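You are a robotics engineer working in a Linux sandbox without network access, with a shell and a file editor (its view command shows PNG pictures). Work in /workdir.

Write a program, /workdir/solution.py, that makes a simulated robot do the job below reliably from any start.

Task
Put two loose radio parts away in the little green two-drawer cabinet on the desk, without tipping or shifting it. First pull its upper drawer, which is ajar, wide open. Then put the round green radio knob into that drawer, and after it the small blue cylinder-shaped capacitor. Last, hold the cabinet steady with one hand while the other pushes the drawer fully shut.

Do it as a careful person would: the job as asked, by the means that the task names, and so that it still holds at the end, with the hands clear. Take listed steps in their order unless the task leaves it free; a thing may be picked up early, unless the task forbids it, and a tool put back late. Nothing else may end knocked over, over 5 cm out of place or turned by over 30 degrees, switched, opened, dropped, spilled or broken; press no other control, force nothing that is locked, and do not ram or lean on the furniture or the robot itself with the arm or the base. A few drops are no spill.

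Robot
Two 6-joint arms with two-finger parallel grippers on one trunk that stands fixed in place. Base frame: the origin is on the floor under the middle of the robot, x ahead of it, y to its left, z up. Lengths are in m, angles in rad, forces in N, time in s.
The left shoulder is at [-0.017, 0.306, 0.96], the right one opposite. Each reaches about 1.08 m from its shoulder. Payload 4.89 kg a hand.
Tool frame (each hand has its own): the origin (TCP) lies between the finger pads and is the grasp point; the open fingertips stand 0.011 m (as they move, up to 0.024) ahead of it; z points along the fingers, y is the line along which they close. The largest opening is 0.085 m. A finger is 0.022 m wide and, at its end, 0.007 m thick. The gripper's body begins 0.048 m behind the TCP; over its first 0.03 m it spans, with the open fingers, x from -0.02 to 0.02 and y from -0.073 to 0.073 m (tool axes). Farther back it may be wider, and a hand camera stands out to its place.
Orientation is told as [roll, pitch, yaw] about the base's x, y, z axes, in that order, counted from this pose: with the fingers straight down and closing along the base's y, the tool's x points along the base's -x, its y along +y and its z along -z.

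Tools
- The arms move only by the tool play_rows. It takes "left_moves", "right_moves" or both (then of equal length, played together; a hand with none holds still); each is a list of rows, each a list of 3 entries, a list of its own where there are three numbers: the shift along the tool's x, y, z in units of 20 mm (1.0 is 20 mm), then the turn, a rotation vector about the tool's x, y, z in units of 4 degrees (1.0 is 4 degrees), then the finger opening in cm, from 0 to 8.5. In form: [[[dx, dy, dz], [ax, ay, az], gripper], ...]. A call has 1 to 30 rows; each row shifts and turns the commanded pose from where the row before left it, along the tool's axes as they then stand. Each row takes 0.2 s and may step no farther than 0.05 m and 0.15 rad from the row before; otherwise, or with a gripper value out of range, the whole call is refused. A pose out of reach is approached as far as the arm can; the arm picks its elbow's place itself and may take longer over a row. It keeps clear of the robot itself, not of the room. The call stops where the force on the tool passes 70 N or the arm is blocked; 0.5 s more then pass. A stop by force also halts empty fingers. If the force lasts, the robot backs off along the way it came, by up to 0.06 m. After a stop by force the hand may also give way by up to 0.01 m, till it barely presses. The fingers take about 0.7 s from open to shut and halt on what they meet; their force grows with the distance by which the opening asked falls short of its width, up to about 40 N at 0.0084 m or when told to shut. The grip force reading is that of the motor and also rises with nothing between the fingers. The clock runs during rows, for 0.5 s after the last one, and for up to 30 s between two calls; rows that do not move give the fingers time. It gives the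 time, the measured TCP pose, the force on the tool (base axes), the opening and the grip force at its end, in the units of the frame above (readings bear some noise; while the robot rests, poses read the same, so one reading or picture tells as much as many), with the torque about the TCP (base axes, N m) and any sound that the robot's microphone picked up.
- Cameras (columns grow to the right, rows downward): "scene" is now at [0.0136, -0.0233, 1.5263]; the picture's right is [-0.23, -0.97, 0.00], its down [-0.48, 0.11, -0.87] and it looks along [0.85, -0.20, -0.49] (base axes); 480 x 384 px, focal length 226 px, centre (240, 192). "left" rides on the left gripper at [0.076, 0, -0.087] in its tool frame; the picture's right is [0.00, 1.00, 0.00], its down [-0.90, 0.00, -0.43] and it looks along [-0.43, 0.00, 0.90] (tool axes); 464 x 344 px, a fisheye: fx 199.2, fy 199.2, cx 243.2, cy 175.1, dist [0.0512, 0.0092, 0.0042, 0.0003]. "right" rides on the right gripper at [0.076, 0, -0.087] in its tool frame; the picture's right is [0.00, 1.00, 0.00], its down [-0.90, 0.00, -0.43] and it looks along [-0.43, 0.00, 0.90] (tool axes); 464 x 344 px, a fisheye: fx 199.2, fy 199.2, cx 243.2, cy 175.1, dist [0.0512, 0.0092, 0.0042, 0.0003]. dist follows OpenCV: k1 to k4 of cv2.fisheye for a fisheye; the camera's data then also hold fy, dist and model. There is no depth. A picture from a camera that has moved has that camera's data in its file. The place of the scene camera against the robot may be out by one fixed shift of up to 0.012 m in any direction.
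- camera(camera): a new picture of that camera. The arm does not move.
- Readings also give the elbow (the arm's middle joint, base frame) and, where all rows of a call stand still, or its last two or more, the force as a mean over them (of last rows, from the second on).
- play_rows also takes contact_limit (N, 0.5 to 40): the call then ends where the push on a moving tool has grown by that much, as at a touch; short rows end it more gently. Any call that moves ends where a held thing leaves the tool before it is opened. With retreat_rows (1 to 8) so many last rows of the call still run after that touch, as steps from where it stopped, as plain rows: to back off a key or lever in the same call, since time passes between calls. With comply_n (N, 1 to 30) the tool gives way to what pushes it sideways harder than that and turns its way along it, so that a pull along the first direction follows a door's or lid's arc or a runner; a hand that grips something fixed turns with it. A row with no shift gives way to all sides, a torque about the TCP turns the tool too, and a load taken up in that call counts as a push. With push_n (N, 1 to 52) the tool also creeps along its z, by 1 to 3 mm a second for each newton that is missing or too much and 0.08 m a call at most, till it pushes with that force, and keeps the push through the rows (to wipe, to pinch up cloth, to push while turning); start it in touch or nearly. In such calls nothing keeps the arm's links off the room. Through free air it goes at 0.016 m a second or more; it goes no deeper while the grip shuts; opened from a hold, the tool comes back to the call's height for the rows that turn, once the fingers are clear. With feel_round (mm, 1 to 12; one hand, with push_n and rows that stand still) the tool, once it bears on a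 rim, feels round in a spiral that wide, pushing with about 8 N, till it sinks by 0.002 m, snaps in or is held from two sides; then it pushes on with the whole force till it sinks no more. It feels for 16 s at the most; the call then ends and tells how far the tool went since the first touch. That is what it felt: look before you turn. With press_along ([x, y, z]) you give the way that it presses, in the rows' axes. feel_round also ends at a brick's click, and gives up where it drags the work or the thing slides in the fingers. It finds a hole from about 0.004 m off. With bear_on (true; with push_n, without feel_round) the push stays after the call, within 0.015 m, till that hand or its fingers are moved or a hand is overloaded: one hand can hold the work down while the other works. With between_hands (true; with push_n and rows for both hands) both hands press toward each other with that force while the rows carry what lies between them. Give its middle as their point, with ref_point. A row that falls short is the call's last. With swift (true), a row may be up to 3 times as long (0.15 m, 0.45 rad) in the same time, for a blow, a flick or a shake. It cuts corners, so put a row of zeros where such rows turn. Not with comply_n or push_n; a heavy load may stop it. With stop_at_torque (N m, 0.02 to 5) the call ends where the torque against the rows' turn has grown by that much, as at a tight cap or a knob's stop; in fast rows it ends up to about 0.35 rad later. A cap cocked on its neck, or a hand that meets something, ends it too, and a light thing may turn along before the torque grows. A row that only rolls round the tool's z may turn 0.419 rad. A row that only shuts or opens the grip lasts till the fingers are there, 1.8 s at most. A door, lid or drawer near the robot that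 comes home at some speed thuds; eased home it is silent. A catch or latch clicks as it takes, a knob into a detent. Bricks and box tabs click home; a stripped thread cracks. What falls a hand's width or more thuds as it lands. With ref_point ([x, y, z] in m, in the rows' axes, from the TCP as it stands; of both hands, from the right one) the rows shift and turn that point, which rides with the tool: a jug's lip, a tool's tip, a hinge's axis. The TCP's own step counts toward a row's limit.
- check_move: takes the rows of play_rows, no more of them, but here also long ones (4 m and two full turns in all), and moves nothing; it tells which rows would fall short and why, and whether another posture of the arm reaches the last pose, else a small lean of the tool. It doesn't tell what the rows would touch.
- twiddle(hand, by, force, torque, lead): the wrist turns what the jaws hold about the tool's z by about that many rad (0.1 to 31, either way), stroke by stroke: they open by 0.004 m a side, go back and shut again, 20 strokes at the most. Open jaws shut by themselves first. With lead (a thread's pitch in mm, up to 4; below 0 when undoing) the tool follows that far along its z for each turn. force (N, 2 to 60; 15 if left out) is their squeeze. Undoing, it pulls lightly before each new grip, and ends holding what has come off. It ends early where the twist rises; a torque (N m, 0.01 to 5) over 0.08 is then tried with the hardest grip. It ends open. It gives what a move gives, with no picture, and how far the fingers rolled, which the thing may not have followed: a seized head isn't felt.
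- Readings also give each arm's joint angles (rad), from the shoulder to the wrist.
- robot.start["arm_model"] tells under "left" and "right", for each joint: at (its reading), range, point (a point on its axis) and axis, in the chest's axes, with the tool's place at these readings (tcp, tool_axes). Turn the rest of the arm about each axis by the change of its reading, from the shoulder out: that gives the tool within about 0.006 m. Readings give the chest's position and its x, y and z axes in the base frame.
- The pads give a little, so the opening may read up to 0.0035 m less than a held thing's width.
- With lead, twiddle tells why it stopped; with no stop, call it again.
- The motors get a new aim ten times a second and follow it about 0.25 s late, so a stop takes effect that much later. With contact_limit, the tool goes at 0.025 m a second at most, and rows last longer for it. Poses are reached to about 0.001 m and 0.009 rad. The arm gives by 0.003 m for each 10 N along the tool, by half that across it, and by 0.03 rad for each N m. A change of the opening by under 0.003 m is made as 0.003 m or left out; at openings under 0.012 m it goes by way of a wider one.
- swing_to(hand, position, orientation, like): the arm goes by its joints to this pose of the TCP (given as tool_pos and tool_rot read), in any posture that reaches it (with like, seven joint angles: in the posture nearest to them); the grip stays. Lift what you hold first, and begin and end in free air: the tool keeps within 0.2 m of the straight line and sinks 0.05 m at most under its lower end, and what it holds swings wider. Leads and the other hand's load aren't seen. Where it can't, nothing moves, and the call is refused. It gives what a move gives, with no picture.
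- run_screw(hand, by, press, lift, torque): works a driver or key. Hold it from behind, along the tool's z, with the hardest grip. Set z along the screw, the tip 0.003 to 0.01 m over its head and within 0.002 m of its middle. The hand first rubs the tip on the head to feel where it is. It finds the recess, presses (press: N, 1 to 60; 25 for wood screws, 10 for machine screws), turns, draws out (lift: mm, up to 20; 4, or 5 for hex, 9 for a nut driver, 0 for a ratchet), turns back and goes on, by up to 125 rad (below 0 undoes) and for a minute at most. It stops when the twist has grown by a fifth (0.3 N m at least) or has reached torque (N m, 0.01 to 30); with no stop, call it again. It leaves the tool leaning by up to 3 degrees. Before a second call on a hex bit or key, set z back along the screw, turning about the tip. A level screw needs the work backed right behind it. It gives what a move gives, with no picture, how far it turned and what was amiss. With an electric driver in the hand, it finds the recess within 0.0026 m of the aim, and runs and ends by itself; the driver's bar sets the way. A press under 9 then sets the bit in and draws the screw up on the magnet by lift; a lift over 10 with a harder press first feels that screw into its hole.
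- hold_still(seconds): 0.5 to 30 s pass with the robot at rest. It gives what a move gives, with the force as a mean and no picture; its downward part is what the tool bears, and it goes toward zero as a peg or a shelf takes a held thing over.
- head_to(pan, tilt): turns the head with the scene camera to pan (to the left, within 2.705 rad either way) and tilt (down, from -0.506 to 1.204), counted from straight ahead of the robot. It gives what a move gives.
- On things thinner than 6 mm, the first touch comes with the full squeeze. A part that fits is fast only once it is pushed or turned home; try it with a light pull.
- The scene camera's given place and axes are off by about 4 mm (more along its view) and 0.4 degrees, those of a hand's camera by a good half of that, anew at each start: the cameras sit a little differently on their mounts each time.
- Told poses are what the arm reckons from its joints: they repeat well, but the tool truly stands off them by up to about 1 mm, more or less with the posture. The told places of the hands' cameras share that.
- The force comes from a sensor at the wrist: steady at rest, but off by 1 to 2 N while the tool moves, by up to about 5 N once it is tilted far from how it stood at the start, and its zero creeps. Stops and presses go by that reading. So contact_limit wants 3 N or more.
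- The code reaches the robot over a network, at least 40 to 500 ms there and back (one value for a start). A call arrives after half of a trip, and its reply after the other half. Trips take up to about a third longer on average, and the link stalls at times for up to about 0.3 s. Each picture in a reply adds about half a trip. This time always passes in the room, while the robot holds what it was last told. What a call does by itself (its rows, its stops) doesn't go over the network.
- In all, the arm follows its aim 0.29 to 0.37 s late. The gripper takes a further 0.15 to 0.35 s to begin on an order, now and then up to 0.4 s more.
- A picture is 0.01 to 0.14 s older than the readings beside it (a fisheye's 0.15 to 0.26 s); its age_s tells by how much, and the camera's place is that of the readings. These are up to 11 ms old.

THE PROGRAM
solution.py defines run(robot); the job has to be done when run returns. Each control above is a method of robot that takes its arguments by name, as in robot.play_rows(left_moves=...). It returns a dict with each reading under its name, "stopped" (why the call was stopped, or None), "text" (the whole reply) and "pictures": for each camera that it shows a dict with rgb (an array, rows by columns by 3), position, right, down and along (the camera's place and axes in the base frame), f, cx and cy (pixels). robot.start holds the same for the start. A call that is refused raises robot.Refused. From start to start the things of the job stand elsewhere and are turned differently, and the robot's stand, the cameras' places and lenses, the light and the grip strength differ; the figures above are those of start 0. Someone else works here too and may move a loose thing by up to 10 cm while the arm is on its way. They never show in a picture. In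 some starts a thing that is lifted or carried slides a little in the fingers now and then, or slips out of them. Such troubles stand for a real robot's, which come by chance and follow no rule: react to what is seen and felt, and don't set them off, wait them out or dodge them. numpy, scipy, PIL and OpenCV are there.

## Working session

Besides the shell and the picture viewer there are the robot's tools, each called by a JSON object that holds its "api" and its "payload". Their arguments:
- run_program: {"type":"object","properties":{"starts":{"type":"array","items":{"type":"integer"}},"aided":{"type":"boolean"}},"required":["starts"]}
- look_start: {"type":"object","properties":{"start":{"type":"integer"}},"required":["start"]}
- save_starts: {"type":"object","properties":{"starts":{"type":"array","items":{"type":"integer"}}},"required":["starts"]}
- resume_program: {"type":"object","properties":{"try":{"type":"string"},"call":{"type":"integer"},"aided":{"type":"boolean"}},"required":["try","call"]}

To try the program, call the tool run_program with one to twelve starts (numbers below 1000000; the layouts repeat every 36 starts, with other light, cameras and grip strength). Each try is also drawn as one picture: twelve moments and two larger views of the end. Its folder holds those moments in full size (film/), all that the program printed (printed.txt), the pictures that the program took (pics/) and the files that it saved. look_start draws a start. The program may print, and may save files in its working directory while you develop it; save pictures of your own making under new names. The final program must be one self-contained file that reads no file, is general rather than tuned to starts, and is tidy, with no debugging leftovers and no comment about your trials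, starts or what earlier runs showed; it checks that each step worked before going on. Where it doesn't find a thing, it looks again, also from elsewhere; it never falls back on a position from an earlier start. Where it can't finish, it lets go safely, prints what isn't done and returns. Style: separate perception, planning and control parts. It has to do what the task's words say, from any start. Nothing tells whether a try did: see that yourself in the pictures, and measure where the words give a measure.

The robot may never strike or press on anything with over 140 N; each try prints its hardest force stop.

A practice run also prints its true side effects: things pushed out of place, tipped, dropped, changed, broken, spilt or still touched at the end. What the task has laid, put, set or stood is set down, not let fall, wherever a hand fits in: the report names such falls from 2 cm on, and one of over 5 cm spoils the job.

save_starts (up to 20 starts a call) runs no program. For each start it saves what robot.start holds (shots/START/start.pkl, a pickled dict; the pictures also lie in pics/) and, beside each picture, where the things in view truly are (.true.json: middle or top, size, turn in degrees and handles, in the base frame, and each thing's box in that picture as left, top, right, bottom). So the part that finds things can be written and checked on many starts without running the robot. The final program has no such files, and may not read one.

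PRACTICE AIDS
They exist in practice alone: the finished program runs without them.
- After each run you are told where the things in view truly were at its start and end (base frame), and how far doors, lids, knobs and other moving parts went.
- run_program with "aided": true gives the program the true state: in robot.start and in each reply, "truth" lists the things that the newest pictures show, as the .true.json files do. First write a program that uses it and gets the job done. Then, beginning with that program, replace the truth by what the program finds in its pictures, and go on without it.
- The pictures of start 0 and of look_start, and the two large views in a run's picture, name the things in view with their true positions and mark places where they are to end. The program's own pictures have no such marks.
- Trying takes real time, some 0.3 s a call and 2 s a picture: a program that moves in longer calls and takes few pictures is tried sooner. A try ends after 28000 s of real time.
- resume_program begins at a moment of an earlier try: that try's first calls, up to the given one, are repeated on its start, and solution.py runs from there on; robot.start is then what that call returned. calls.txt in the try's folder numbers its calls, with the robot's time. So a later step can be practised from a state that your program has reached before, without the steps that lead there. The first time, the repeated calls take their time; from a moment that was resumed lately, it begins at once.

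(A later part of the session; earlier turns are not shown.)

```bash
cd /workdir && cat src/2_perception.py
```

```text
# ======================================================================================
# Perception
# ======================================================================================

def ramp(value, start, end):
    """0 up to start, 1 from end on."""
    return np.clip((value - start) / (end - start), 0, 1)


class View:
    """One picture with its camera, its colour classes, and the robot's own parts that may hide things."""

    def __init__(self, picture, balls):
        self.origin = np.array(picture["position"], float)
        self.axes = np.array([picture["right"], picture["down"], picture["along"]], float)
        self.focal = np.array([picture["f"], picture.get("fy", picture["f"])])
        self.middle = np.array([picture["cx"], picture["cy"]])
        self.lens = np.r_[picture["dist"][::-1], 1.0] if picture.get("model") == "fisheye" else None
        self.rgb = cv2.GaussianBlur(np.float32(picture["rgb"]), (0, 0), 0.7)
        apart = np.linalg.norm(balls[0] - self.origin, axis=1) > balls[1] + 0.025
        self.balls = balls[0][apart], balls[1][apart]

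        # Colours are taken against the brightest pixels, which are desk and paper.
        logs = np.log(self.rgb + 8)
        darkest = self.rgb.min(2)
        usable = self.rgb.max(2) < 250
        logs -= np.median(logs[usable & (darkest >= np.percentile(darkest[usable], 88))], axis=0)
        self.light = logs[..., 1]
        green, blue = logs[..., 1] - logs[..., 0], logs[..., 2] - logs[..., 1]
        self.pale = ramp(self.light, -0.95, -0.65) * ramp(np.hypot(green, blue), 0.2, 0.12)
        self.green = ramp(green, 0.25, 0.4) * ramp(blue, 0.15, 0.05)
        self.teal = ramp(green, 0.1, 0.2) * ramp(blue, 0.22, 0.12) * ramp(self.light, -0.25, -0.45)
        self.cabinet = np.maximum(self.teal, 0.6 * ramp(self.light, -1.5, -1.9))
        around = cv2.medianBlur(np.uint8(np.clip(128 + 200 * blue, 0, 255)), 61)
        bluer = blue - (np.float32(around) - 127.5) / 200
        self.tints = {KNOB: ramp(bluer, -0.03, -0.11) * ramp(blue, 0.0, -0.08) * ramp(green, 0.05, 0.16),
                      CAPACITOR: ramp(bluer, 0.04, 0.16) * ramp(blue, 0.03, 0.13) * ramp(green, -0.08, 0.0)}

    def remounted(self, mount):
        """The same picture with the camera shifted and turned (three numbers each, in its own axes)."""
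        view = copy(self)
        view.origin = self.origin + mount[:3] @ self.axes
        view.axes = Rotation.from_rotvec(mount[3:]).as_matrix() @ self.axes
        return view

    def project(self, points):
        seen = (points - self.origin) @ self.axes.T
        if self.lens is None:
            return self.middle + self.focal * seen[..., :2] / np.maximum(seen[..., 2:], 1e-3)
        off = np.hypot(seen[..., 0], seen[..., 1]) + 1e-12
        angle = np.arctan2(off, seen[..., 2])
        return self.middle + self.focal * seen[..., :2] * (angle * np.polyval(self.lens, angle ** 2) / off)[..., None]

    def rays(self, pixels):
        flat = (pixels - self.middle) / self.focal
        off = np.linalg.norm(flat, axis=-1, keepdims=True) + 1e-12
        angle = np.arctan(off)
        if self.lens is not None:
            for _ in range(10):
                angle = off / np.polyval(self.lens, angle ** 2)
        return np.concatenate([np.sin(angle) * flat / off, np.cos(angle)], -1) @ self.axes

    def inside(self, pixels, border=2):
        within = ((pixels >= border) & (pixels < np.array(self.rgb.shape[1::-1]) - 1 - border)).all(-1)
        if self.lens is None:
            return within
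        return within & (np.linalg.norm((pixels - self.middle) / self.focal, axis=-1) < 1.12)

    def read(self, image, pixels):
        """The image's values at a table of pixels."""
        return cv2.remap(image, np.float32(pixels), None, cv2.INTER_LINEAR, borderMode=cv2.BORDER_CONSTANT)

    def hidden(self, points, margin=0.003):
        """Which points lie behind the robot's own parts."""
        distance = np.linalg.norm(points - self.origin, axis=-1, keepdims=True)
        centres, radii = self.balls[0] - self.origin, self.balls[1]
        along = (points - self.origin) / distance @ centres.T
        crossing = dot(centres, centres) - along ** 2 < (radii + margin) ** 2
        return (crossing & (along > 0) & (along < distance + radii)).any(-1)

    def free(self, image):
        """The image with zeros wherever the robot or the lens's rim is."""
        rows, columns = image.shape
        pixels = np.stack(np.meshgrid(np.arange(1.5, columns, 4), np.arange(1.5, rows, 4)), -1)
        usable = self.inside(pixels, 0) & ~self.hidden(self.origin + 2 * self.rays(pixels), 0.002)
        return image * cv2.resize(np.float32(usable), (columns, rows))

    def edge_offsets(self, pixels, normals, reach):
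        """For each pixel, how far along its normal the nearest clear colour step lies, and its strength."""
        steps = np.arange(-reach - 1, reach + 1.1, 0.5)
        line, along = pixels[:, None] + steps[:, None] * normals[:, None], normals[:, None, ::-1] * [1, -1]
        profile = np.mean([self.read(self.rgb, line + k * along) for k in (-1.5, 0, 1.5)], axis=0)
        slope = np.linalg.norm(profile[:, 2:] - profile[:, :-2], axis=2)
        before, here, after, steps = slope[:, :-2], slope[:, 1:-1], slope[:, 2:], steps[2:-2]
        worth = np.sqrt(here) * np.exp(-(steps / reach) ** 2) * ((here >= before) & (here > after))
        each, peak = np.arange(len(pixels)), worth.argmax(1)
        before, here, after = before[each, peak], here[each, peak], after[each, peak]
        nudge = 0.25 * (before - after) / np.minimum(before - 2 * here + after, -1e-6)
        return steps[peak] + np.clip(nudge, -0.25, 0.25), here * (worth[each, peak] > 0)


def find_desk(views, rng):
    """The desk's frame from its pale top and the green cupboard under it, or None."""
    patches = [("pale", 1.0, grid([0.01, -0.8, 0], [0.45, 0.7, 0], (4, 8, 1))),
               ("pale", 1.0, grid([0.003, -0.9, 0], [0.025, 0.7, 0], (3, 16, 1))),
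               ("pale", -1.0, grid([-0.03, -0.9, -0.03], [-0.005, 0.7, -0.03], (3, 16, 1))),
               ("green", 0.7, grid([0.04, 0.05, -0.6], [0.04, 0.75, -0.15], (1, 6, 4))),
               ("green", 0.5, grid([0.04, 0.004, -0.6], [0.04, 0.04, -0.15], (1, 4, 5))),
               ("green", -0.5, grid([0.04, -0.04, -0.6], [0.04, -0.004, -0.15], (1, 4, 5)))]
    images = [{name: view.free(getattr(view, name)) for name in ("pale", "green")} for view in views]

    def cost(trials):
        yaw, ahead, aside = trials.T[..., None]
        total = 0
        for name, weight, patch in patches:
            points = (level(yaw) * (ahead + patch[:, 0])[..., None] + (DESK_HEIGHT + patch[:, 2:]) * UP
                      + level(yaw + np.pi / 2) * (aside + patch[:, 1])[..., None])
            total -= weight * np.mean([v.read(i[name], v.project(points)).mean(1) for v, i in zip(views, images)], 0)
        return total

    (yaw, ahead, aside), best = search(cost, [-1.6, 0.25, -1.2], [1.6, 1.1, 0.8], rng, 4000, 12)
    origin = ahead * level(yaw) + aside * level(yaw + np.pi / 2)
    return Frame(*origin[:2], yaw) if best < -1.0 else None


def spot_cabinet(views, desk):
    """A rough middle of the cabinet: where a body of its size is teal in all views. None if nowhere."""
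    places = desk.to_base(grid([*WORK_AREA[0], 0], [*WORK_AREA[1], 0], (36, 65, 1)))
    points = places[:, None] + grid([-0.045, -0.045, 0.02], [0.045, 0.045, 0.19], (3, 3, 4))
    teal, seen = 0, 0
    for view in views:
        pixels = view.project(points)
        teal += view.read(view.free(view.teal), pixels).mean(1)
        seen += view.read(view.free(np.ones_like(view.teal)), pixels).mean(1)
    share = teal / (seen + 0.5)
    return places[share > 0.9 * share.max()].mean(0) if share.max() > 0.4 else None


def outline_cabinet(view, near, slide, rng):
    """Guesses at the cabinet's pose from above: both ways round of the outline that best covers its colour."""
    size, step = 220, 0.003
    plane = near * [1, 1, 0] + (grid([0, 0, 0], [size - 1, size - 1, 0], (size, size, 1)) - [size / 2, size / 2, 0]) * step
    pixels = view.project(plane + (DESK_HEIGHT + CABINET_TOP) * UP).reshape(size, size, 2).transpose(1, 0, 2)
    vote = view.read(view.free(2 * view.cabinet - 1), pixels)
    shape = Cabinet(0.0, 0.0, 0.0, slide)
    corners = np.concatenate([grid(*box, (2, 2, 2)) for box in (shape.body[0], shape.front[0])]) - [slide / 2, 0, 0]

    def cost(trials):
        totals = []
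        for trial in trials:
            rays = Frame(*trial).to_base(corners) - view.origin
            flat = view.origin + rays * (DESK_HEIGHT + CABINET_TOP - view.origin[2]) / rays[:, 2:] - near
            mask = np.zeros((size, size), np.uint8)
            cv2.fillConvexPoly(mask, cv2.convexHull(np.int32((flat[:, :2] / step + size / 2) * 8)), 1, shift=3)
            totals.append(-cv2.mean(vote, mask)[0] * cv2.countNonZero(mask))
        return np.array(totals)

    (x, y, yaw), _ = search(cost, [*near[:2] - 0.15, -np.pi], [*near[:2] + 0.15, np.pi], rng, 2500)
    return [Cabinet(*([x, y] - slide / 2 * level(way)[:2]), way, slide) for way in (yaw, yaw + np.pi)]


class Edges:
    """The points on the cabinet's edges that a view should show, with their normals in the picture."""

    def __init__(self, view, cabinet):
        moving = np.r_[cabinet.front, cabinet.walls[:2]]
        table = np.array([np.r_[a + (b - a) * t, unit(b - a), slides]
                          for slides, boxes in enumerate((cabinet.body, moving)) for box in boxes for a, b in box_edges(box)
                          for t in np.linspace(0, 1, int(np.linalg.norm(b - a) / 0.005) + 2)[1:-1]])
        local, eye = table[:, :3], cabinet.to_local(view.origin)
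        points = cabinet.to_base(local)
        pixels = view.project(points)
        normals = unit(view.project(cabinet.to_base(local + 0.001 * table[:, 3:6])) - pixels)[:, ::-1] * [1, -1]
        behind, ahead = (cast(eye, view.rays(pixels + side * normals) @ cabinet.axes, cabinet.sheets)[1] for side in (-1.2, 1.2))
        use = ((cast(eye, unit(local - eye), cabinet.boxes)[0] > np.linalg.norm(local - eye, axis=1) - 0.001)
               & (behind != ahead) & view.inside(pixels, 4) & ~view.hidden(points, 0.004))
        self.slides, self.pixels = table[use, 6], pixels[use]
        self.local = local[use] - np.outer(self.slides * cabinet.slide, [1, 0, 0])
        self.normals = np.where(behind[:, None] < 0, -normals, normals)[use]
        self.outline = ((behind < 0) | (ahead < 0))[use]

    def points(self, state):
        """Where they are for a cabinet's state (x, y, yaw, slide), or for many."""
        x, y, yaw, slide = np.moveaxis(state, -1, 0)[..., None]
        out, across = self.local[:, 0] + self.slides * slide, self.local[:, 1]
        flat = x + out * np.cos(yaw) - across * np.sin(yaw), y + out * np.sin(yaw) + across * np.cos(yaw)
        return np.stack([*flat, np.broadcast_to(DESK_HEIGHT + self.local[:, 2], out.shape)], -1)


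def settle_cabinet(view, guess, rng, span=(0.016, 0.016, 0.12, 0.016)):
    """Move a guess to where the outline has the cabinet's colour inside, and the inner edges show."""
    edges = Edges(view, guess)
    if len(edges.local) < 40:
        return guess
    relief = np.sqrt(cv2.GaussianBlur(view.rgb[..., 1], (0, 0), 1.0))

    def cost(trials):
        pixels = view.project(edges.points(trials))

        def step(image, reach):
            return view.read(image, pixels - reach * edges.normals) - view.read(image, pixels + reach * edges.normals)

        colour = (step(view.cabinet, 1.5) + step(view.cabinet, 4)) * edges.outline
        return 0.01 * (((trials - guess.state) / span) ** 2).sum(1) - (colour + np.tanh(np.abs(step(relief, 1.2)))).mean(1)

    state, _ = search(cost, guess.state - span, guess.state + span, rng, 400, 7)
    return Cabinet(*state[:3], np.clip(state[3], 0, TRAVEL))


def fit_cabinet(views, guess, mount_spread=(1e-5, 1e-5)):
    """Draw the cabinet's edges onto those in the pictures.

    Given some spread (shift, turn), the mount of the camera that took them all is fitted as well.
    Gives the cabinet, the mount, and the share of edges that agree in the worst picture.
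    """
    start, spread = np.r_[guess.state, np.zeros(6)], np.r_[0.01, 0.01, 0.1, 0.01, np.repeat(mount_spread, 3)]
    state = start
    for reach in (4, 3, 2) if len(views) == 1 else (6, 5, 4, 3, 2):
        matches = []
        for view in views:
            edges = Edges(view.remounted(state[4:]), Cabinet(*state[:4]))
            if len(edges.local) < 40:
                return guess, start[4:], 0.0
            offsets, strength = view.edge_offsets(edges.pixels, edges.normals, reach)
            matches.append((view, edges, edges.pixels + offsets[:, None] * edges.normals, strength))

        def gaps(trial):
            return [dot(view.remounted(trial[4:]).project(edges.points(trial[:4])) - found, edges.normals)
                    for view, edges, found, _ in matches]

        weight = np.concatenate([ramp(strength, 1.5, 12) * np.where(edges.outline, 1.0, 0.7) for _, edges, _, strength in matches])
        state = least_squares(lambda trial: np.r_[weight * np.concatenate(gaps(trial)), (trial - start) / spread], state,
                              loss="soft_l1", f_scale=reach / 6, x_scale=spread, xtol=1e-4, ftol=1e-4).x
    agreement = min(np.average((np.abs(gap) < 1.2) & (strength > 2.5), weights=np.where(edges.outline, 1.0, 0.4))
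                    for gap, (_, edges, _, strength) in zip(gaps(state), matches))
    return Cabinet(*state[:3], np.clip(state[3], -0.002, TRAVEL + 0.002)), state[4:], agreement


def locate_cabinet(view, guess, rng):
    """The cabinet in one view, near a guess or else anywhere around it, and the share of its edges that agree."""
    def guesses():
        yield guess
        yield settle_cabinet(view, guess, rng)
        for slide in (guess.slide, *np.linspace(0, TRAVEL, 5)):
            yield from (settle_cabinet(view, rough, rng) for rough in outline_cabinet(view, guess.middle, slide, rng))

    fits = []
    for start in guesses():
        cabinet, _, agreement = fit_cabinet([view], start)
        fits.append((cabinet, agreement))
        best = max(fits, key=lambda fit: fit[1])
        if len(fits) % 2 == 0 and best[1] > 0.78 - 0.01 * len(fits):
            break
    return best


def part_cover(kind, origin, rays, centres, axes):
    """Which rays meet the coloured faces of a part, for each of many centres and axes."""
    height = kind.cylinders[-1][2]
    eye = origin - centres
    eye_along, ray_along = dot(eye, axes)[:, None], axes @ rays.T
    ray_along = np.where(np.abs(ray_along) < 1e-6, 1e-6, ray_along)
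    a, b = 1.000001 - ray_along ** 2, eye @ rays.T - eye_along * ray_along
    cover = False
    for radius, foot, top in kind.cylinders:
        square = b ** 2 - a * (dot(eye, eye)[:, None] - eye_along ** 2 - radius ** 2)
        root = np.sqrt(np.maximum(square, 0))
        ends = [(end - height / 2 - eye_along) / ray_along for end in (foot, top)]
        enter, leave = np.maximum((-b - root) / a, np.minimum(*ends)), np.minimum((root - b) / a, np.maximum(*ends))
        hit = (square > 0) & (enter < leave)
        if kind is CAPACITOR:  # its top is bare metal inside a thin rim
            off = a * enter ** 2 + 2 * b * enter + dot(eye, eye)[:, None] - eye_along ** 2
            hit &= (off > (0.85 * radius) ** 2) | (ray_along > 0)
        cover |= hit
    return cover


def resting_place(origin, ray, kind, desk, cabinet):
    """Where a part seen along a ray would be: on the cabinet, in its drawer or on the desk. None if nowhere."""
    def at(support):
        return origin + ray * (DESK_HEIGHT + support + kind.cylinders[-1][2] / 2 - origin[2]) / ray[2]

    def in_sight(place):
        blocked = min(cast(frame.to_local(origin), ray[None] @ frame.axes, boxes)[0][0]
                      for frame, boxes in ((cabinet, cabinet.sheets), (desk, KEEP_OUT)))
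        return blocked > np.linalg.norm(place - origin)

    on_top, in_drawer, on_desk = at(CABINET_TOP), at(TRAY_FLOOR), at(0.0)
    flat = desk.to_local(on_desk)[:2]
    options = ((on_top, (np.abs(cabinet.to_local(on_top)[:2]) < [HALF_LENGTH - 0.005, HALF_WIDTH - 0.005]).all()),
               (in_drawer, cabinet.holds(in_drawer)),
               (on_desk, ((flat > WORK_AREA[0]) & (flat < WORK_AREA[1])).all()))
    return next((place for place, borne in options if borne and in_sight(place)), None)


def spot_parts(view, kind, desk, cabinet):
    """Blobs of the part's colour and size, as (likeness, place)."""
    tint = view.free(view.tints[kind])
    count, labels, stats, middles = cv2.connectedComponentsWithStats(
        cv2.morphologyEx(np.uint8(cv2.GaussianBlur(tint, (0, 0), 0.8) > 0.35), cv2.MORPH_CLOSE, np.ones((3, 3), np.uint8)))
    spots = []
    for label in np.flatnonzero(stats[1:, cv2.CC_STAT_AREA] >= 5) + 1:
        ray = view.rays(middles[label])
        place = resting_place(view.origin, ray, kind, desk, cabinet) if ray[2] < -0.3 else None
        if place is None:
            continue
        blob, distance = labels == label, np.linalg.norm(place - view.origin)
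        scale = distance / view.focal[0]
        area = tint[blob].sum() * scale ** 2 / kind.shown_area
        width, length = (np.sort(cv2.minAreaRect(cv2.findNonZero(np.uint8(blob)))[1]) + 1) * scale
        surroundings = cv2.circle(np.zeros(tint.shape, np.uint8), np.int32(middles[label]), int(0.04 / scale), 1, -1)
        alone = tint[blob].sum() / tint[surroundings > 0].sum()
        likeness = (ramp(area, 0.0, 1.0) * ramp(area, 4.0, 2.5) * ramp(length, 0.055, 0.04) * ramp(width, 0.004, 0.012)
                    * ramp(alone, 0.35, 0.65))
        if likeness > 0.1:
            spots.append((likeness * ramp(distance, 1.0, 0.3), place))
    return spots


def fit_part(views, kind, near, rng):
    """The pose that best covers the part's colour in close views. Gives the part and its overlap (0 to 1) in the last view."""
    patches = []
    for view in views:
        span = 0.032 * view.focal[0] / np.linalg.norm(near - view.origin)
        pixels = view.project(near) + grid([-span, -span], [span, span], (40, 40))
        rays = view.rays(pixels)
        use = view.inside(pixels) & ~view.hidden(view.origin + rays * np.linalg.norm(near - view.origin), 0.0)
        patches.append((view.origin, np.float32(rays[use]), view.read(view.tints[kind], pixels[None])[0][use]))
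    model = Part(kind, near, UP)
    support = near[2] - model.height / 2

    def parts(trials, rise):
        axes = level(trials[:, 3]) * np.sqrt(1 - rise ** 2) + rise * UP
        return np.c_[trials[:, :2], support + trials[:, 2] + model.depth(rise)], axes

    def overlap(trials, rise):
        shares = []
        for origin, rays, tint in patches:
            cover = part_cover(kind, np.float32(origin), rays, *map(np.float32, parts(trials, rise)))
            both = cover @ tint
            shares.append(both / (cover.sum(1) + tint.sum() - both + 1))
        return np.array(shares)

    fits = []
    for rise, bias in ((1.0, 0.04), (0.0, 0.0)) if kind is CAPACITOR else ((1.0, 0.0),):
        trial, cost = search(lambda t: 3 * t[:, 2] - overlap(t, rise).mean(0), [*near[:2] - 0.015, 0.0, -np.pi],
                             [*near[:2] + 0.015, 0.025, np.pi], rng, 400, 7)
        centres, axes = parts(trial[None], rise)
        fits.append((bias - cost, Part(kind, centres[0], axes[0]), overlap(trial[None], rise)[-1, 0]))
    return max(fits, key=lambda fit: fit[0])[1:]


class World:
    """What is known of the room: the desk's frame, the cabinet, the parts, and which places have been seen."""

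    def __init__(self, desk, cabinet):
        self.desk, self.cabinet = desk, cabinet
        self.parts, self.trust, self.lifted, self.stored = {}, {}, set(), set()
        self.lookalikes = {kind: np.zeros((0, 3)) for kind in KINDS}
        places = grid([*WORK_AREA[0] + 0.02, 0.01], [*WORK_AREA[1] - 0.02, 0.01], (25, 47, 1))
        self.places = desk.to_base(places[box_distance(places + 0.02 * UP, KEEP_OUT) > 0.02])
        self.bare = np.zeros(len(self.places), bool)
        self.unseen = {kind: np.ones(len(self.places), bool) for kind in KINDS}

    def move_cabinet(self, cabinet):
        """Take a new finding of the cabinet; what lies in its drawer goes along."""
        for kind in self.stored:
            part, old = self.parts[kind], self.cabinet
            centre = cabinet.to_base(old.to_local(part.centre) + [cabinet.slide - old.slide, 0, 0])
            self.parts[kind] = Part(kind, centre, cabinet.axes @ (part.axis @ old.axes))
        self.cabinet = cabinet

    def shown(self, view, points):
        """Which points a view shows from near by and at a slant, with nothing known in the way."""
        eye, distance = self.cabinet.to_local(view.origin), np.linalg.norm(points - view.origin, axis=1)
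        depth, _ = cast(eye, unit(self.cabinet.to_local(points) - eye), self.cabinet.sheets + [[-0.004], [0.004]])
        depth = np.minimum(depth, cast(self.desk.to_local(view.origin), unit(points - view.origin) @ self.desk.axes, KEEP_OUT)[0])
        return ((distance < 0.5) & (depth > distance) & (view.origin[2] - points[:, 2] < 0.985 * distance)
                & view.inside(view.project(points), 12) & ~view.hidden(points, 0.008))

    def note(self, view, kinds):
        """Take in where a view shows these loose parts, and where it shows none."""
        shown = self.shown(view, self.places)
        patches = view.project(self.places[shown, None] + grid([-0.02, -0.02, -0.01], [0.02, 0.02, -0.01], (3, 3, 1)))
        if shown.any():
            self.bare[shown] = view.read(view.pale, patches).min(1) > 0.5
        for kind in kinds:
            self.unseen[kind] &= ~shown
            if kind in self.parts and self.shown(view, self.parts[kind].centre[None])[0]:
                self.trust[kind] *= 0.3
            for likeness, place in spot_parts(view, kind, self.desk, self.cabinet):
                possible = kind in self.lifted or place[2] < DESK_HEIGHT + TRAY_FLOOR
                if possible and likeness > self.trust.get(kind, 0) and (np.linalg.norm(self.lookalikes[kind] - place, axis=1) > 0.02).all():
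                    self.put(Part(kind, place, UP), likeness)

    def put(self, part, trust=1.0):
        self.parts[part.kind], self.trust[part.kind] = part, trust

    def forget(self, kind):
        self.parts.pop(kind, None)
        self.trust.pop(kind, None)

    def lose(self, kind):
        """Forget where a part is; every place has to be looked at anew."""
        self.forget(kind)
        self.unseen[kind][:] = True

    def unseen_places(self, kind):
        beside = box_distance(self.cabinet.to_local(self.places), self.cabinet.body) > 0.012
        return self.places[self.unseen[kind] & beside]

    def free_places(self, kind):
        """Bare places with room for a hand all round, even with the drawer open."""
        room = np.minimum(box_distance(self.desk.to_local(self.places), KEEP_OUT) + 0.03,
                          box_distance(self.cabinet.to_local(self.places + 0.1 * UP), self.cabinet.slid(TRAVEL).boxes))
        for other in self.parts.values():
            if other.kind is not kind:
                room = np.minimum(room, np.linalg.norm(self.places - other.centre, axis=1) + 0.02)
        return self.places[self.bare & (room > 0.09) & (self.desk.to_local(self.places)[:, 0] > 0.07)]
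```

```bash
cd /workdir && cat src/3_planning.py
```

```text
# ======================================================================================
# Planning
# ======================================================================================

TRAVEL_HEIGHT = CABINET_TOP + 0.035        # hands go from place to place above the cabinet's top
LEAST_MARGIN = 0.4                         # share of the wanted clearances that a plan must keep
NO_BOXES = np.zeros((0, 2, 3))
ANY_YAW = (-np.pi, np.pi)

# A pose to be checked. The whole hand keeps off the solid boxes; its fingers' ends may meet the touched ones.
Check = namedtuple("Check", "pose solid touched", defaults=(NO_BOXES,))
Plan = namedtuple("Plan", "hand motion choice cost margin")


def columns(choice):
    return np.moveaxis(choice, -1, 0)


def lean(pose):
    return np.arccos(np.clip(-pose.axes[..., 2, 2], -1, 1))


def lowest(pose, opening):
    """Height of the hand's lowest point."""
    hand = gripper(opening)
    return (pose.carry(hand.centres)[..., 2] - hand.radii).min(-1)


def way_out(pose, share):
    """A direction between straight up (share 0) and back along the fingers (share 1)."""
    return unit((1 - share[..., None]) * UP - share[..., None] * pose.axes[..., 2])


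def raised(pose, opening, direction=UP):
    """The pose drawn back until the whole hand is at travelling height."""
    rise = np.maximum(DESK_HEIGHT + TRAVEL_HEIGHT - lowest(pose, opening), 0)
    return pose.moved(direction * (rise / direction[..., 2])[..., None])


def between(a, b, share):
    return a.moved((b.point - a.point) * share)


def blindness(pose, points, boxes=NO_BOXES, frame=None):
    """How badly the hand's camera sees the points (0 is well): they may be too far off its gaze, or behind boxes."""
    eye = pose.carry(EYE[None])
    off = np.arccos(np.clip(dot(unit(points - eye), pose.turn(GAZE)[..., None, :]), -1, 1))
    blind = ramp(off, 0.55, 1.1).mean(-1)
    if len(boxes):
        sight = points + (eye - points) * np.linspace(0.1, 0.9, 14)[:, None]
        blind = blind + ramp(box_distance(frame.to_local(sight), boxes).min(-1), 0.02, -0.02) * 3
    return blind


def touch_front(axes, balls, across, height, way):
    """Put these balls (centres about the tool's point, radii) at a place on the drawer's front, in the cabinet's frame.

    They meet the plane x = 0, within the front's edges, when going this way (1 or -1) along x.
    """
    centres, radii = balls
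    tips = np.take_along_axis(centres, (centres[..., 2] - radii).argmin(-1)[..., None, None], -2)[..., 0, :]
    point = np.stack([np.zeros_like(across), across, height], -1) - tips * [0, 1, 1]
    over = np.hypot(np.maximum(centres[..., 2] + point[..., 2:] - FRONT_TOP, 0),
                    np.maximum(np.abs(centres[..., 1] + point[..., 1:2]) - FRONT_HALF, 0))
    ahead = np.where(over < radii, way * centres[..., 0] + np.sqrt(np.abs(radii ** 2 - over ** 2)), -1)
    return point - way * ahead.max(-1)[..., None] * [1, 0, 0]


class Motion:
    """A family of hand paths, one for each choice of a few numbers within bounds.

    path gives the key poses; the first and the last are at travelling height. checks gives the poses
    to be tested for clearance, dislike how much a choice is to be avoided otherwise.
    """

    opening, part, held = FULLY_OPEN, None, None

    def touching(self):
        """Which of the hand's balls may meet what is touched."""
        return gripper(self.opening).blade


class Carry(Motion):
    """A hand on its way from place to place, with what it holds."""

    def __init__(self, opening, held):
        self.opening, self.held = opening, held


class Look(Motion):
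    """Point the hand's camera at a place.

    Given a spin of the wrist, it looks from straight above. Else it looks at a slant, past the cabinet,
    so that the side of a standing part shows, and from another side than an earlier view.
    """

    bounds = (ANY_YAW, (-0.9, 0.9), (-1.1, 1.1), (0.22, 0.55))

    def __init__(self, target, spin=None, earlier=None):
        self.target, self.spin = target, spin
        self.shunned = unit(target - earlier.origin) if earlier else UP

    def path(self, choice, world):
        yaw, roll, pitch, distance = columns(choice)
        axes = orient(yaw, roll, pitch)
        return [Pose(self.target - distance[..., None] * (axes @ GAZE) - axes @ EYE, axes)]

    def checks(self, path, world):
        return [Check(path[0], world.cabinet.boxes)]

    def dislike(self, choice, path, joints, world):
        slant = np.arccos(np.clip(-path[0].turn(GAZE)[..., 2], -1, 1))
        cost = 3 * np.abs(choice[..., 3] - 0.28)
        cost += 100 * np.maximum(DESK_HEIGHT + TRAVEL_HEIGHT - lowest(path[0], self.opening), 0)
        if self.spin is not None:
            return cost + slant ** 2 + (joints[..., 5] - self.spin) ** 2
        return (cost + 6 * (slant - 0.45) ** 2 + 0.5 * lean(path[0]) ** 2 + 0.02 * joints[..., 5] ** 2
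                + ramp(path[0].turn(GAZE) @ self.shunned, 0.8, 1.0)
                + blindness(path[0], self.target[None], world.cabinet.sheets, world.cabinet))


class Touch(Motion):
    """A motion made with the shut fingers, or with one finger of the open hand, which reaches a little farther."""

    OPENINGS = (0.0, 0.06)

    def __init__(self, opening):
        self.opening = opening

    def touching(self):
        hand = gripper(self.opening)
        return hand.blade & ((hand.side > 0) | (self.opening == 0))


class Hold(Touch):
    """Set the fingertips on the cabinet's top, as nearly as can be at a given x."""

    bounds = (ANY_YAW, (-1.5, 1.5), (-1.55, 1.55), (-0.075, 0.075), (-0.055, 0.055), (0, 0.8))

    def __init__(self, opening, aim):
        super().__init__(opening)
        self.aim = aim

    def path(self, choice, world):
        yaw, roll, pitch, x, y, share = columns(choice)
        axes, hand, tips = orient(yaw, roll, pitch), gripper(self.opening), self.touching()
        balls = hand.centres[tips] @ np.swapaxes(axes, -1, -2) - hand.radii[tips, None] * UP
        tip = np.take_along_axis(balls, balls[..., 2].argmin(-1)[..., None, None], -2)[..., 0, :]
        touch = world.cabinet.pose(np.stack([x, y, np.full_like(x, CABINET_TOP)], -1) - tip, axes)
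        over = touch.moved(0.006 * UP)
        return [raised(over, self.opening, way_out(over, share)), over, touch]

    def checks(self, path, world):
        above, over, touch = path
        boxes = np.r_[world.cabinet.boxes[1:], world.cabinet.slid(TRAVEL).boxes[1:]]
        return [Check(pose, boxes, world.cabinet.body[:1]) for pose in (touch, between(over, above, 0.4), above)]

    def dislike(self, choice, path, joints, world):
        x, y = columns(choice)[3:5]
        inside = np.minimum(HALF_LENGTH - np.abs(x), HALF_WIDTH - np.abs(y))
        return 0.3 * lean(path[2]) ** 2 + 5 * np.exp(-inside / 0.008) + 2 * np.hypot(x - self.aim, y) + 30 * self.opening


class Pull(Motion):
    """Hook one finger behind the drawer's front and draw it out."""

    opening = 0.045
    bounds = (ANY_YAW, (-0.9, 0.9), (-1.0, 1.0), (-0.035, 0.035), (0.180, 0.188), (0.003, 0.016), (0, 1))

    def path(self, choice, world):
        yaw, roll, pitch, across, height, play, share = columns(choice)
        axes, hand, cabinet = orient(yaw, roll, pitch), gripper(self.opening), world.cabinet
        finger = hand.blade & (hand.side > 0)
        mirror = np.where(axes[..., :1, 1:2] > 0, [1, -1, 1], 1)
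        balls = (hand.centres[finger] * mirror) @ np.swapaxes(axes, -1, -2), hand.radii[finger]
        shut = cabinet.pose(touch_front(axes, balls, across, height, 1) + [FRONT_INNER, 0, 0], axes)
        hook = shut.moved((cabinet.slide - play[..., None]) * cabinet.outward)
        pulled = shut.moved((TRAVEL - 0.003) * cabinet.outward)
        free = pulled.moved(-play[..., None] * cabinet.outward)
        up = way_out(hook, share)
        return [raised(hook, self.opening, up), hook, pulled, free, raised(free, self.opening, up)]

    def checks(self, path, world):
        above, hook, pulled, free, away = path
        ajar, wide = world.cabinet, world.cabinet.slid(TRAVEL - 0.003)
        rest = np.r_[wide.body, wide.walls[:2], wide.handles]
        return [Check(hook, ajar.boxes), Check(between(hook, above, 0.15), ajar.boxes), Check(between(hook, above, 0.3), ajar.boxes),
                Check(above, ajar.boxes), Check(pulled, rest, wide.front), Check(away, wide.boxes)]

    def dislike(self, choice, path, joints, world):
        yaw, roll, pitch, across, height, _, _ = columns(choice)
        return (np.cos(yaw) ** 2 + roll ** 2 + 0.5 * pitch ** 2 + 8 * np.abs(across) + 1.5 * ((height - 0.180) / 0.008) ** 2
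                + blindness(path[0], world.cabinet.landmarks))


class Push(Touch):
    """Push the drawer's front in, to a given slide."""

    bounds = (ANY_YAW, (-1.3, 1.3), (-1.4, 1.4), (-0.054, 0.054), (0.160, 0.187))

    def __init__(self, opening, slide):
        super().__init__(opening)
        self.slide = slide

    def path(self, choice, world):
        yaw, roll, pitch, across, height = columns(choice)
        axes, hand, tips, cabinet = orient(yaw, roll, pitch), gripper(self.opening), self.touching(), world.cabinet
        balls = hand.centres[tips] @ np.swapaxes(axes, -1, -2), hand.radii[tips]
        shut = cabinet.pose(touch_front(axes, balls, across, height, -1) + [FRONT_OUTER, 0, 0], axes)
        before, home, free = (shut.moved(out * cabinet.outward) for out in (cabinet.slide + 0.014, self.slide, self.slide + 0.014))
        return [raised(before, self.opening), before, home, free, raised(free, self.opening)]

    def checks(self, path, world):
        above, before, home, free, away = path
        now, then = world.cabinet, world.cabinet.slid(self.slide)
        return [Check(above, now.boxes), Check(before, now.boxes), Check(between(before, above, 0.4), now.boxes),
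                Check(home, then.handles, np.r_[then.front, then.body]), Check(home.moved(0.002 * now.outward), then.body),
                Check(away, then.boxes)]

    def dislike(self, choice, path, joints, world):
        back = np.maximum(path[1].axes[..., 2] @ world.cabinet.outward + 0.2, 0)
        across, height = columns(choice)[3:]
        return (0.3 * lean(path[1]) ** 2 + 2 * back ** 2 + 1200 * across ** 2 + 20 * np.abs(height - 0.172) + 30 * self.opening
                + blindness(path[0], world.cabinet.landmarks))


class Grasp(Motion):
    """Take a part between the finger pads, closing across its axis."""

    opening = 0.054
    bounds = (ANY_YAW, (-0.15, 0.15), (-1.3, 1.3), (-0.008, 0.008), (0, 1), (0.05, 0.22))

    def __init__(self, part, pitch=0.0):
        self.part, self.pitch = part, pitch

    def path(self, choice, world):
        yaw, roll, pitch, aside, share, back = columns(choice)
        part, axes, tip = self.part, orient(yaw, roll, pitch), fingertip(self.part.kind.grip_width)
        height = part.foot + (part.kind.tip_height if part.upright else 0.004) + 0.012 * np.abs(roll)
        height = height + tip * np.cos(pitch) + 0.011 * np.abs(np.sin(pitch))
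        pads = (tip - 0.011) * axes[..., 2] + aside[..., None] * axes[..., 0]
        take = Pose((part.centre - pads) * [1, 1, 0] + height[..., None] * UP, axes)
        out = way_out(take, share)
        near, clear = take.moved(0.05 * out), take.moved(back[..., None] * out)
        return [raised(clear, self.opening), clear, near, take]

    def checks(self, path, world):
        above, clear, near, take = path
        poses = take, between(take, near, 0.5), near, between(near, clear, 0.5), between(clear, above, 0.3), between(clear, above, 0.65), above
        return [Check(pose, world.cabinet.boxes) for pose in poses]

    def dislike(self, choice, path, joints, world):
        roll, pitch, aside, share, back = columns(choice)[1:]
        askew = 0 if self.part.upright else 30 * (path[3].axes[..., 1] @ self.part.axis) ** 2
        sight = [blindness(pose, self.part.centre[None], world.cabinet.sheets, world.cabinet) for pose in (path[0], path[2])]
        return ((pitch - self.pitch) ** 2 + askew + 10 * np.abs(roll) + 200 * np.abs(aside) + 0.2 * (1 - share) + 0.5 * back
                + 0.2 * sight[0] + sight[1])

    def held_part(self, take):
        """The part in the tool's frame, once the fingers have centred it."""
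        return Part(self.part.kind, (self.part.centre - take.point) @ take.axes * [1, 0, 1], self.part.axis @ take.axes)


class SetDown(Motion):
    """Lower a held part onto the drawer's floor, or onto the desk near a given place."""

    def __init__(self, held, place=None):
        self.held, self.place = held, place
        self.opening = held.kind.grip_width + 0.010
        area = ((0.095, 0.18), (-0.035, 0.035)) if place is None else ((-0.005, 0.005), (-0.005, 0.005))
        self.bounds = (ANY_YAW, (-0.6, 0.6), (-1.3, 1.3), *area, (0, 1))

    def path(self, choice, world):
        yaw, roll, pitch, x, y, share = columns(choice)
        frame, floor = (world.cabinet, TRAY_FLOOR) if self.place is None else (Frame(*self.place[:2], 0.0), 0.0)
        axes = orient(yaw, roll, pitch)
        centre = axes @ self.held.centre
        under = np.minimum(centre[..., 2] - self.held.depth((axes @ self.held.axis)[..., 2]),
                           lowest(Pose(np.zeros_like(centre), axes), self.held.kind.grip_width))
        down = frame.pose(np.stack([x - centre[..., 0], y - centre[..., 1], floor - under], -1), axes)
        above = raised(down, self.opening, way_out(down, share))
        return [above, down, above]

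    def checks(self, path, world):
        cabinet = world.cabinet
        boxes = np.r_[cabinet.body, cabinet.front, cabinet.walls] if self.place is None else cabinet.boxes
        return [Check(between(path[1], path[0], share), boxes) for share in (0, 0.1, 0.2, 0.35, 0.55, 1)]

    def dislike(self, choice, path, joints, world):
        tilt = np.abs(np.arcsin(np.clip(path[1].turn(self.held.axis)[..., 2], -1, 1)) - (np.pi / 2 if self.held.axis[2] ** 2 > 0.05 else 0))
        cost = 2 * tilt ** 2 + 0.2 * lean(path[1]) ** 2
        if self.place is not None:
            return cost
        cabinet = world.cabinet
        x, y = columns(choice)[3:5]
        cost += 300 * np.maximum(x - (FRONT_INNER + cabinet.slide - 0.018), 0) + 0.5 * blindness(path[0], cabinet.landmarks)
        if self.held.kind is KNOB:  # leave the middle free for the capacitor
            cost += 4 * np.exp(-(np.hypot(x - FRONT_INNER - cabinet.slide / 2, y) / 0.016) ** 2)
        return cost


def strain(margins):
    """A cost that rises steeply as a margin (1: as much as wanted) runs out."""
    return 10 * (np.exp(-3 * np.maximum(margins, 0)) - 3 * np.minimum(margins, 0)).sum(-1)


class Planner:
    """Chooses, for a motion, the numbers that keep an arm in reach and clear of everything."""

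    def __init__(self, arms, world, rng):
        self.arms, self.world, self.rng = arms, world, rng

    def margins(self, hand, joints, spare, check, motion, other):
        """Each clearance at a pose, as a share of what is wanted. other is the other arm, as balls."""
        arm, world, shape = self.arms[hand], self.world, gripper(motion.opening)
        _, (links, thick) = arm.forward(joints)
        centres, radii, blade = shape.centres, shape.radii, motion.touching()
        if motion.held:
            centres, radii, blade = np.r_[centres, [motion.held.centre]], np.r_[radii, motion.held.bulk], np.r_[blade, True]
        balls, rough = check.pose.carry(centres), (check.pose.carry(shape.rough_centres), shape.rough_radii)
        busy = motion.held or motion.part
        parts = [(part.centre[None], [part.bulk]) for kind, part in world.parts.items() if not busy or kind is not busy.kind]

        def gap(frame, boxes, points, sizes):
            return (box_distance(frame.to_local(points), boxes) - sizes).min(-1)

        return np.stack([
            np.where(spare > 0, (joints[..., 2] - 0.02) / 0.17, spare / 0.004),
            np.minimum(joints - Arm.RANGE[0], Arm.RANGE[1] - joints)[..., [0, 1, 3, 4, 5]].min(-1) / 0.15,
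            gap(world.desk, KEEP_OUT, links, thick) / 0.03,
            gap(world.desk, KEEP_OUT, balls, radii) / 0.015,
            ((links[..., 2] - thick).min(-1) - DESK_HEIGHT) / 0.03,
            ((balls[..., 2] - radii)[..., ~blade].min(-1) - DESK_HEIGHT) / 0.01,
            gap(world.cabinet, np.r_[check.solid, check.touched], links, thick) / 0.012,
            np.minimum(gap(world.cabinet, check.solid, balls, radii),
                       gap(world.cabinet, check.touched, balls[..., ~blade, :], radii[~blade])) / 0.005,
            ball_gap((balls, radii), join_balls(parts)) / 0.005 if parts else np.full_like(spare, 9),
            ball_gap(rough, (links[..., :18, :], thick[:18])) / 0.02,
            ball_gap(join_balls([(links, thick), rough]), other) / 0.03], -1)

    def rate(self, hand, motion, choice, other):
        """The cost and the least margin of a choice, or of many."""
        path = motion.path(choice, self.world)
        checks = motion.checks(path, self.world)
        postures = [self.arms[hand].inverse(check.pose) for check in checks]
        margins = np.min([self.margins(hand, *posture, check, motion, other) for posture, check in zip(postures, checks)], 0)
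        return strain(margins) + motion.dislike(choice, path, postures[0][0], self.world), margins.min(-1)

    def plan(self, hand, motion, other):
        """The best plan found; where room is tight the search goes on for longer."""
        plans = []
        for count, rounds in ((800, 14), (2000, 20), (2000, 20)):
            choice, _ = search(lambda trials: self.rate(hand, motion, trials, other)[0], *np.transpose(motion.bounds),
                               self.rng, count, rounds)
            plans.append(Plan(hand, motion, choice, *self.rate(hand, motion, choice, other)))
            best = min(plans, key=lambda plan: plan.cost)
            if not -1.5 < best.margin < 0.8:
                break
        return best

    def swept(self, plan):
        """The room that an arm takes up during a plan, as balls."""
        arm, path = self.arms[plan.hand], plan.motion.path(plan.choice, self.world)
        poses = path + [between(a, b, 0.5) for a, b in zip(path, path[1:])]
        centres, radii = join_balls([arm.balls(arm.inverse(pose)[0], plan.motion.opening, rough=True) for pose in poses])
        _, kept = np.unique(np.round(np.c_[centres / 0.025, radii / 0.01]), axis=0, return_index=True)
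        return centres[kept], radii[kept]

    def plan_any(self, hand, motions, other):
        """The best plan among several motions; later ones are tried only while the earlier ones come out poorly."""
        plans = []
        for motion in motions:
            if all(plan.cost > 4 for plan in plans):
                plans.append(self.plan(hand, motion, other))
        return min(plans, key=lambda plan: plan.cost)

    def plan_pair(self, works, aim):
        """Plans (hold, work): one hand holds the cabinet near x = aim, the other does one of these motions. Or None."""
        nobody, holds, pairs = (np.full((1, 3), 9.0), np.zeros(1)), [Hold(opening, aim) for opening in Touch.OPENINGS], []
        alone = [(self.plan_any(OTHER[hand], holds, nobody), self.plan_any(hand, works, nobody)) for hand in HANDS]
        for plans in sorted(alone, key=lambda plans: sum(plan.cost for plan in plans)):
            for first, second in (plans, plans[::-1]):
                if min(first.margin, second.margin) < LEAST_MARGIN or any(
                        a.cost + b.cost < first.cost + second.cost + 0.7 for a, b in pairs):
                    continue
                for _ in range(2):
                    first, second = self.plan(second.hand, second.motion, self.swept(first)), first
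                if min(first.margin, second.margin) >= LEAST_MARGIN:
                    pairs.append((first, second) if first.motion in holds else (second, first))
        return min(pairs, key=lambda pair: pair[0].cost + pair[1].cost, default=None)

    def route(self, hand, start, goal, motion, other):
        """Poses that lead from one set of joints to another above the cabinet's top, or None."""
        arm, boxes = self.arms[hand], self.world.cabinet.boxes

        def joints_along(detours, count):
            share = np.linspace(0, 1, count)[:, None]
            bends = np.sin(np.pi * share * [1, 2])
            return start + share * (goal - start) + bends @ detours.reshape(*detours.shape[:-1], 2, 6)

        def margins(joints):
            pose, _ = arm.forward(joints)
            height = (lowest(pose, motion.opening) - DESK_HEIGHT - CABINET_TOP) / 0.025
            found = self.margins(hand, joints, np.ones_like(height), Check(pose, boxes), motion, other)
            return np.concatenate([found, height[..., None]], -1)

        wanted = np.minimum(margins(np.array([start, goal])).min(0), 1.3)

        def shortfall(detours, count):
            return np.maximum(wanted - margins(joints_along(detours, count)), 0).max(-2).sum(-1)

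        detour, bound = np.zeros(12), np.r_[0.7, 0.7, 0.7, 1.0, 1.0, 1.0, np.full(6, 0.35)]
        if shortfall(detour, 60) > 0.1:
            detour, _ = search(lambda trials: 5 * shortfall(trials, 20) + np.linalg.norm(trials, axis=1), -bound, bound, self.rng, 500, 14)
            if shortfall(detour, 60) > 0.5:
                return None
        poses, _ = arm.forward(joints_along(detour, 400))
        return [Pose(*pose) for pose in zip(*poses)]
```

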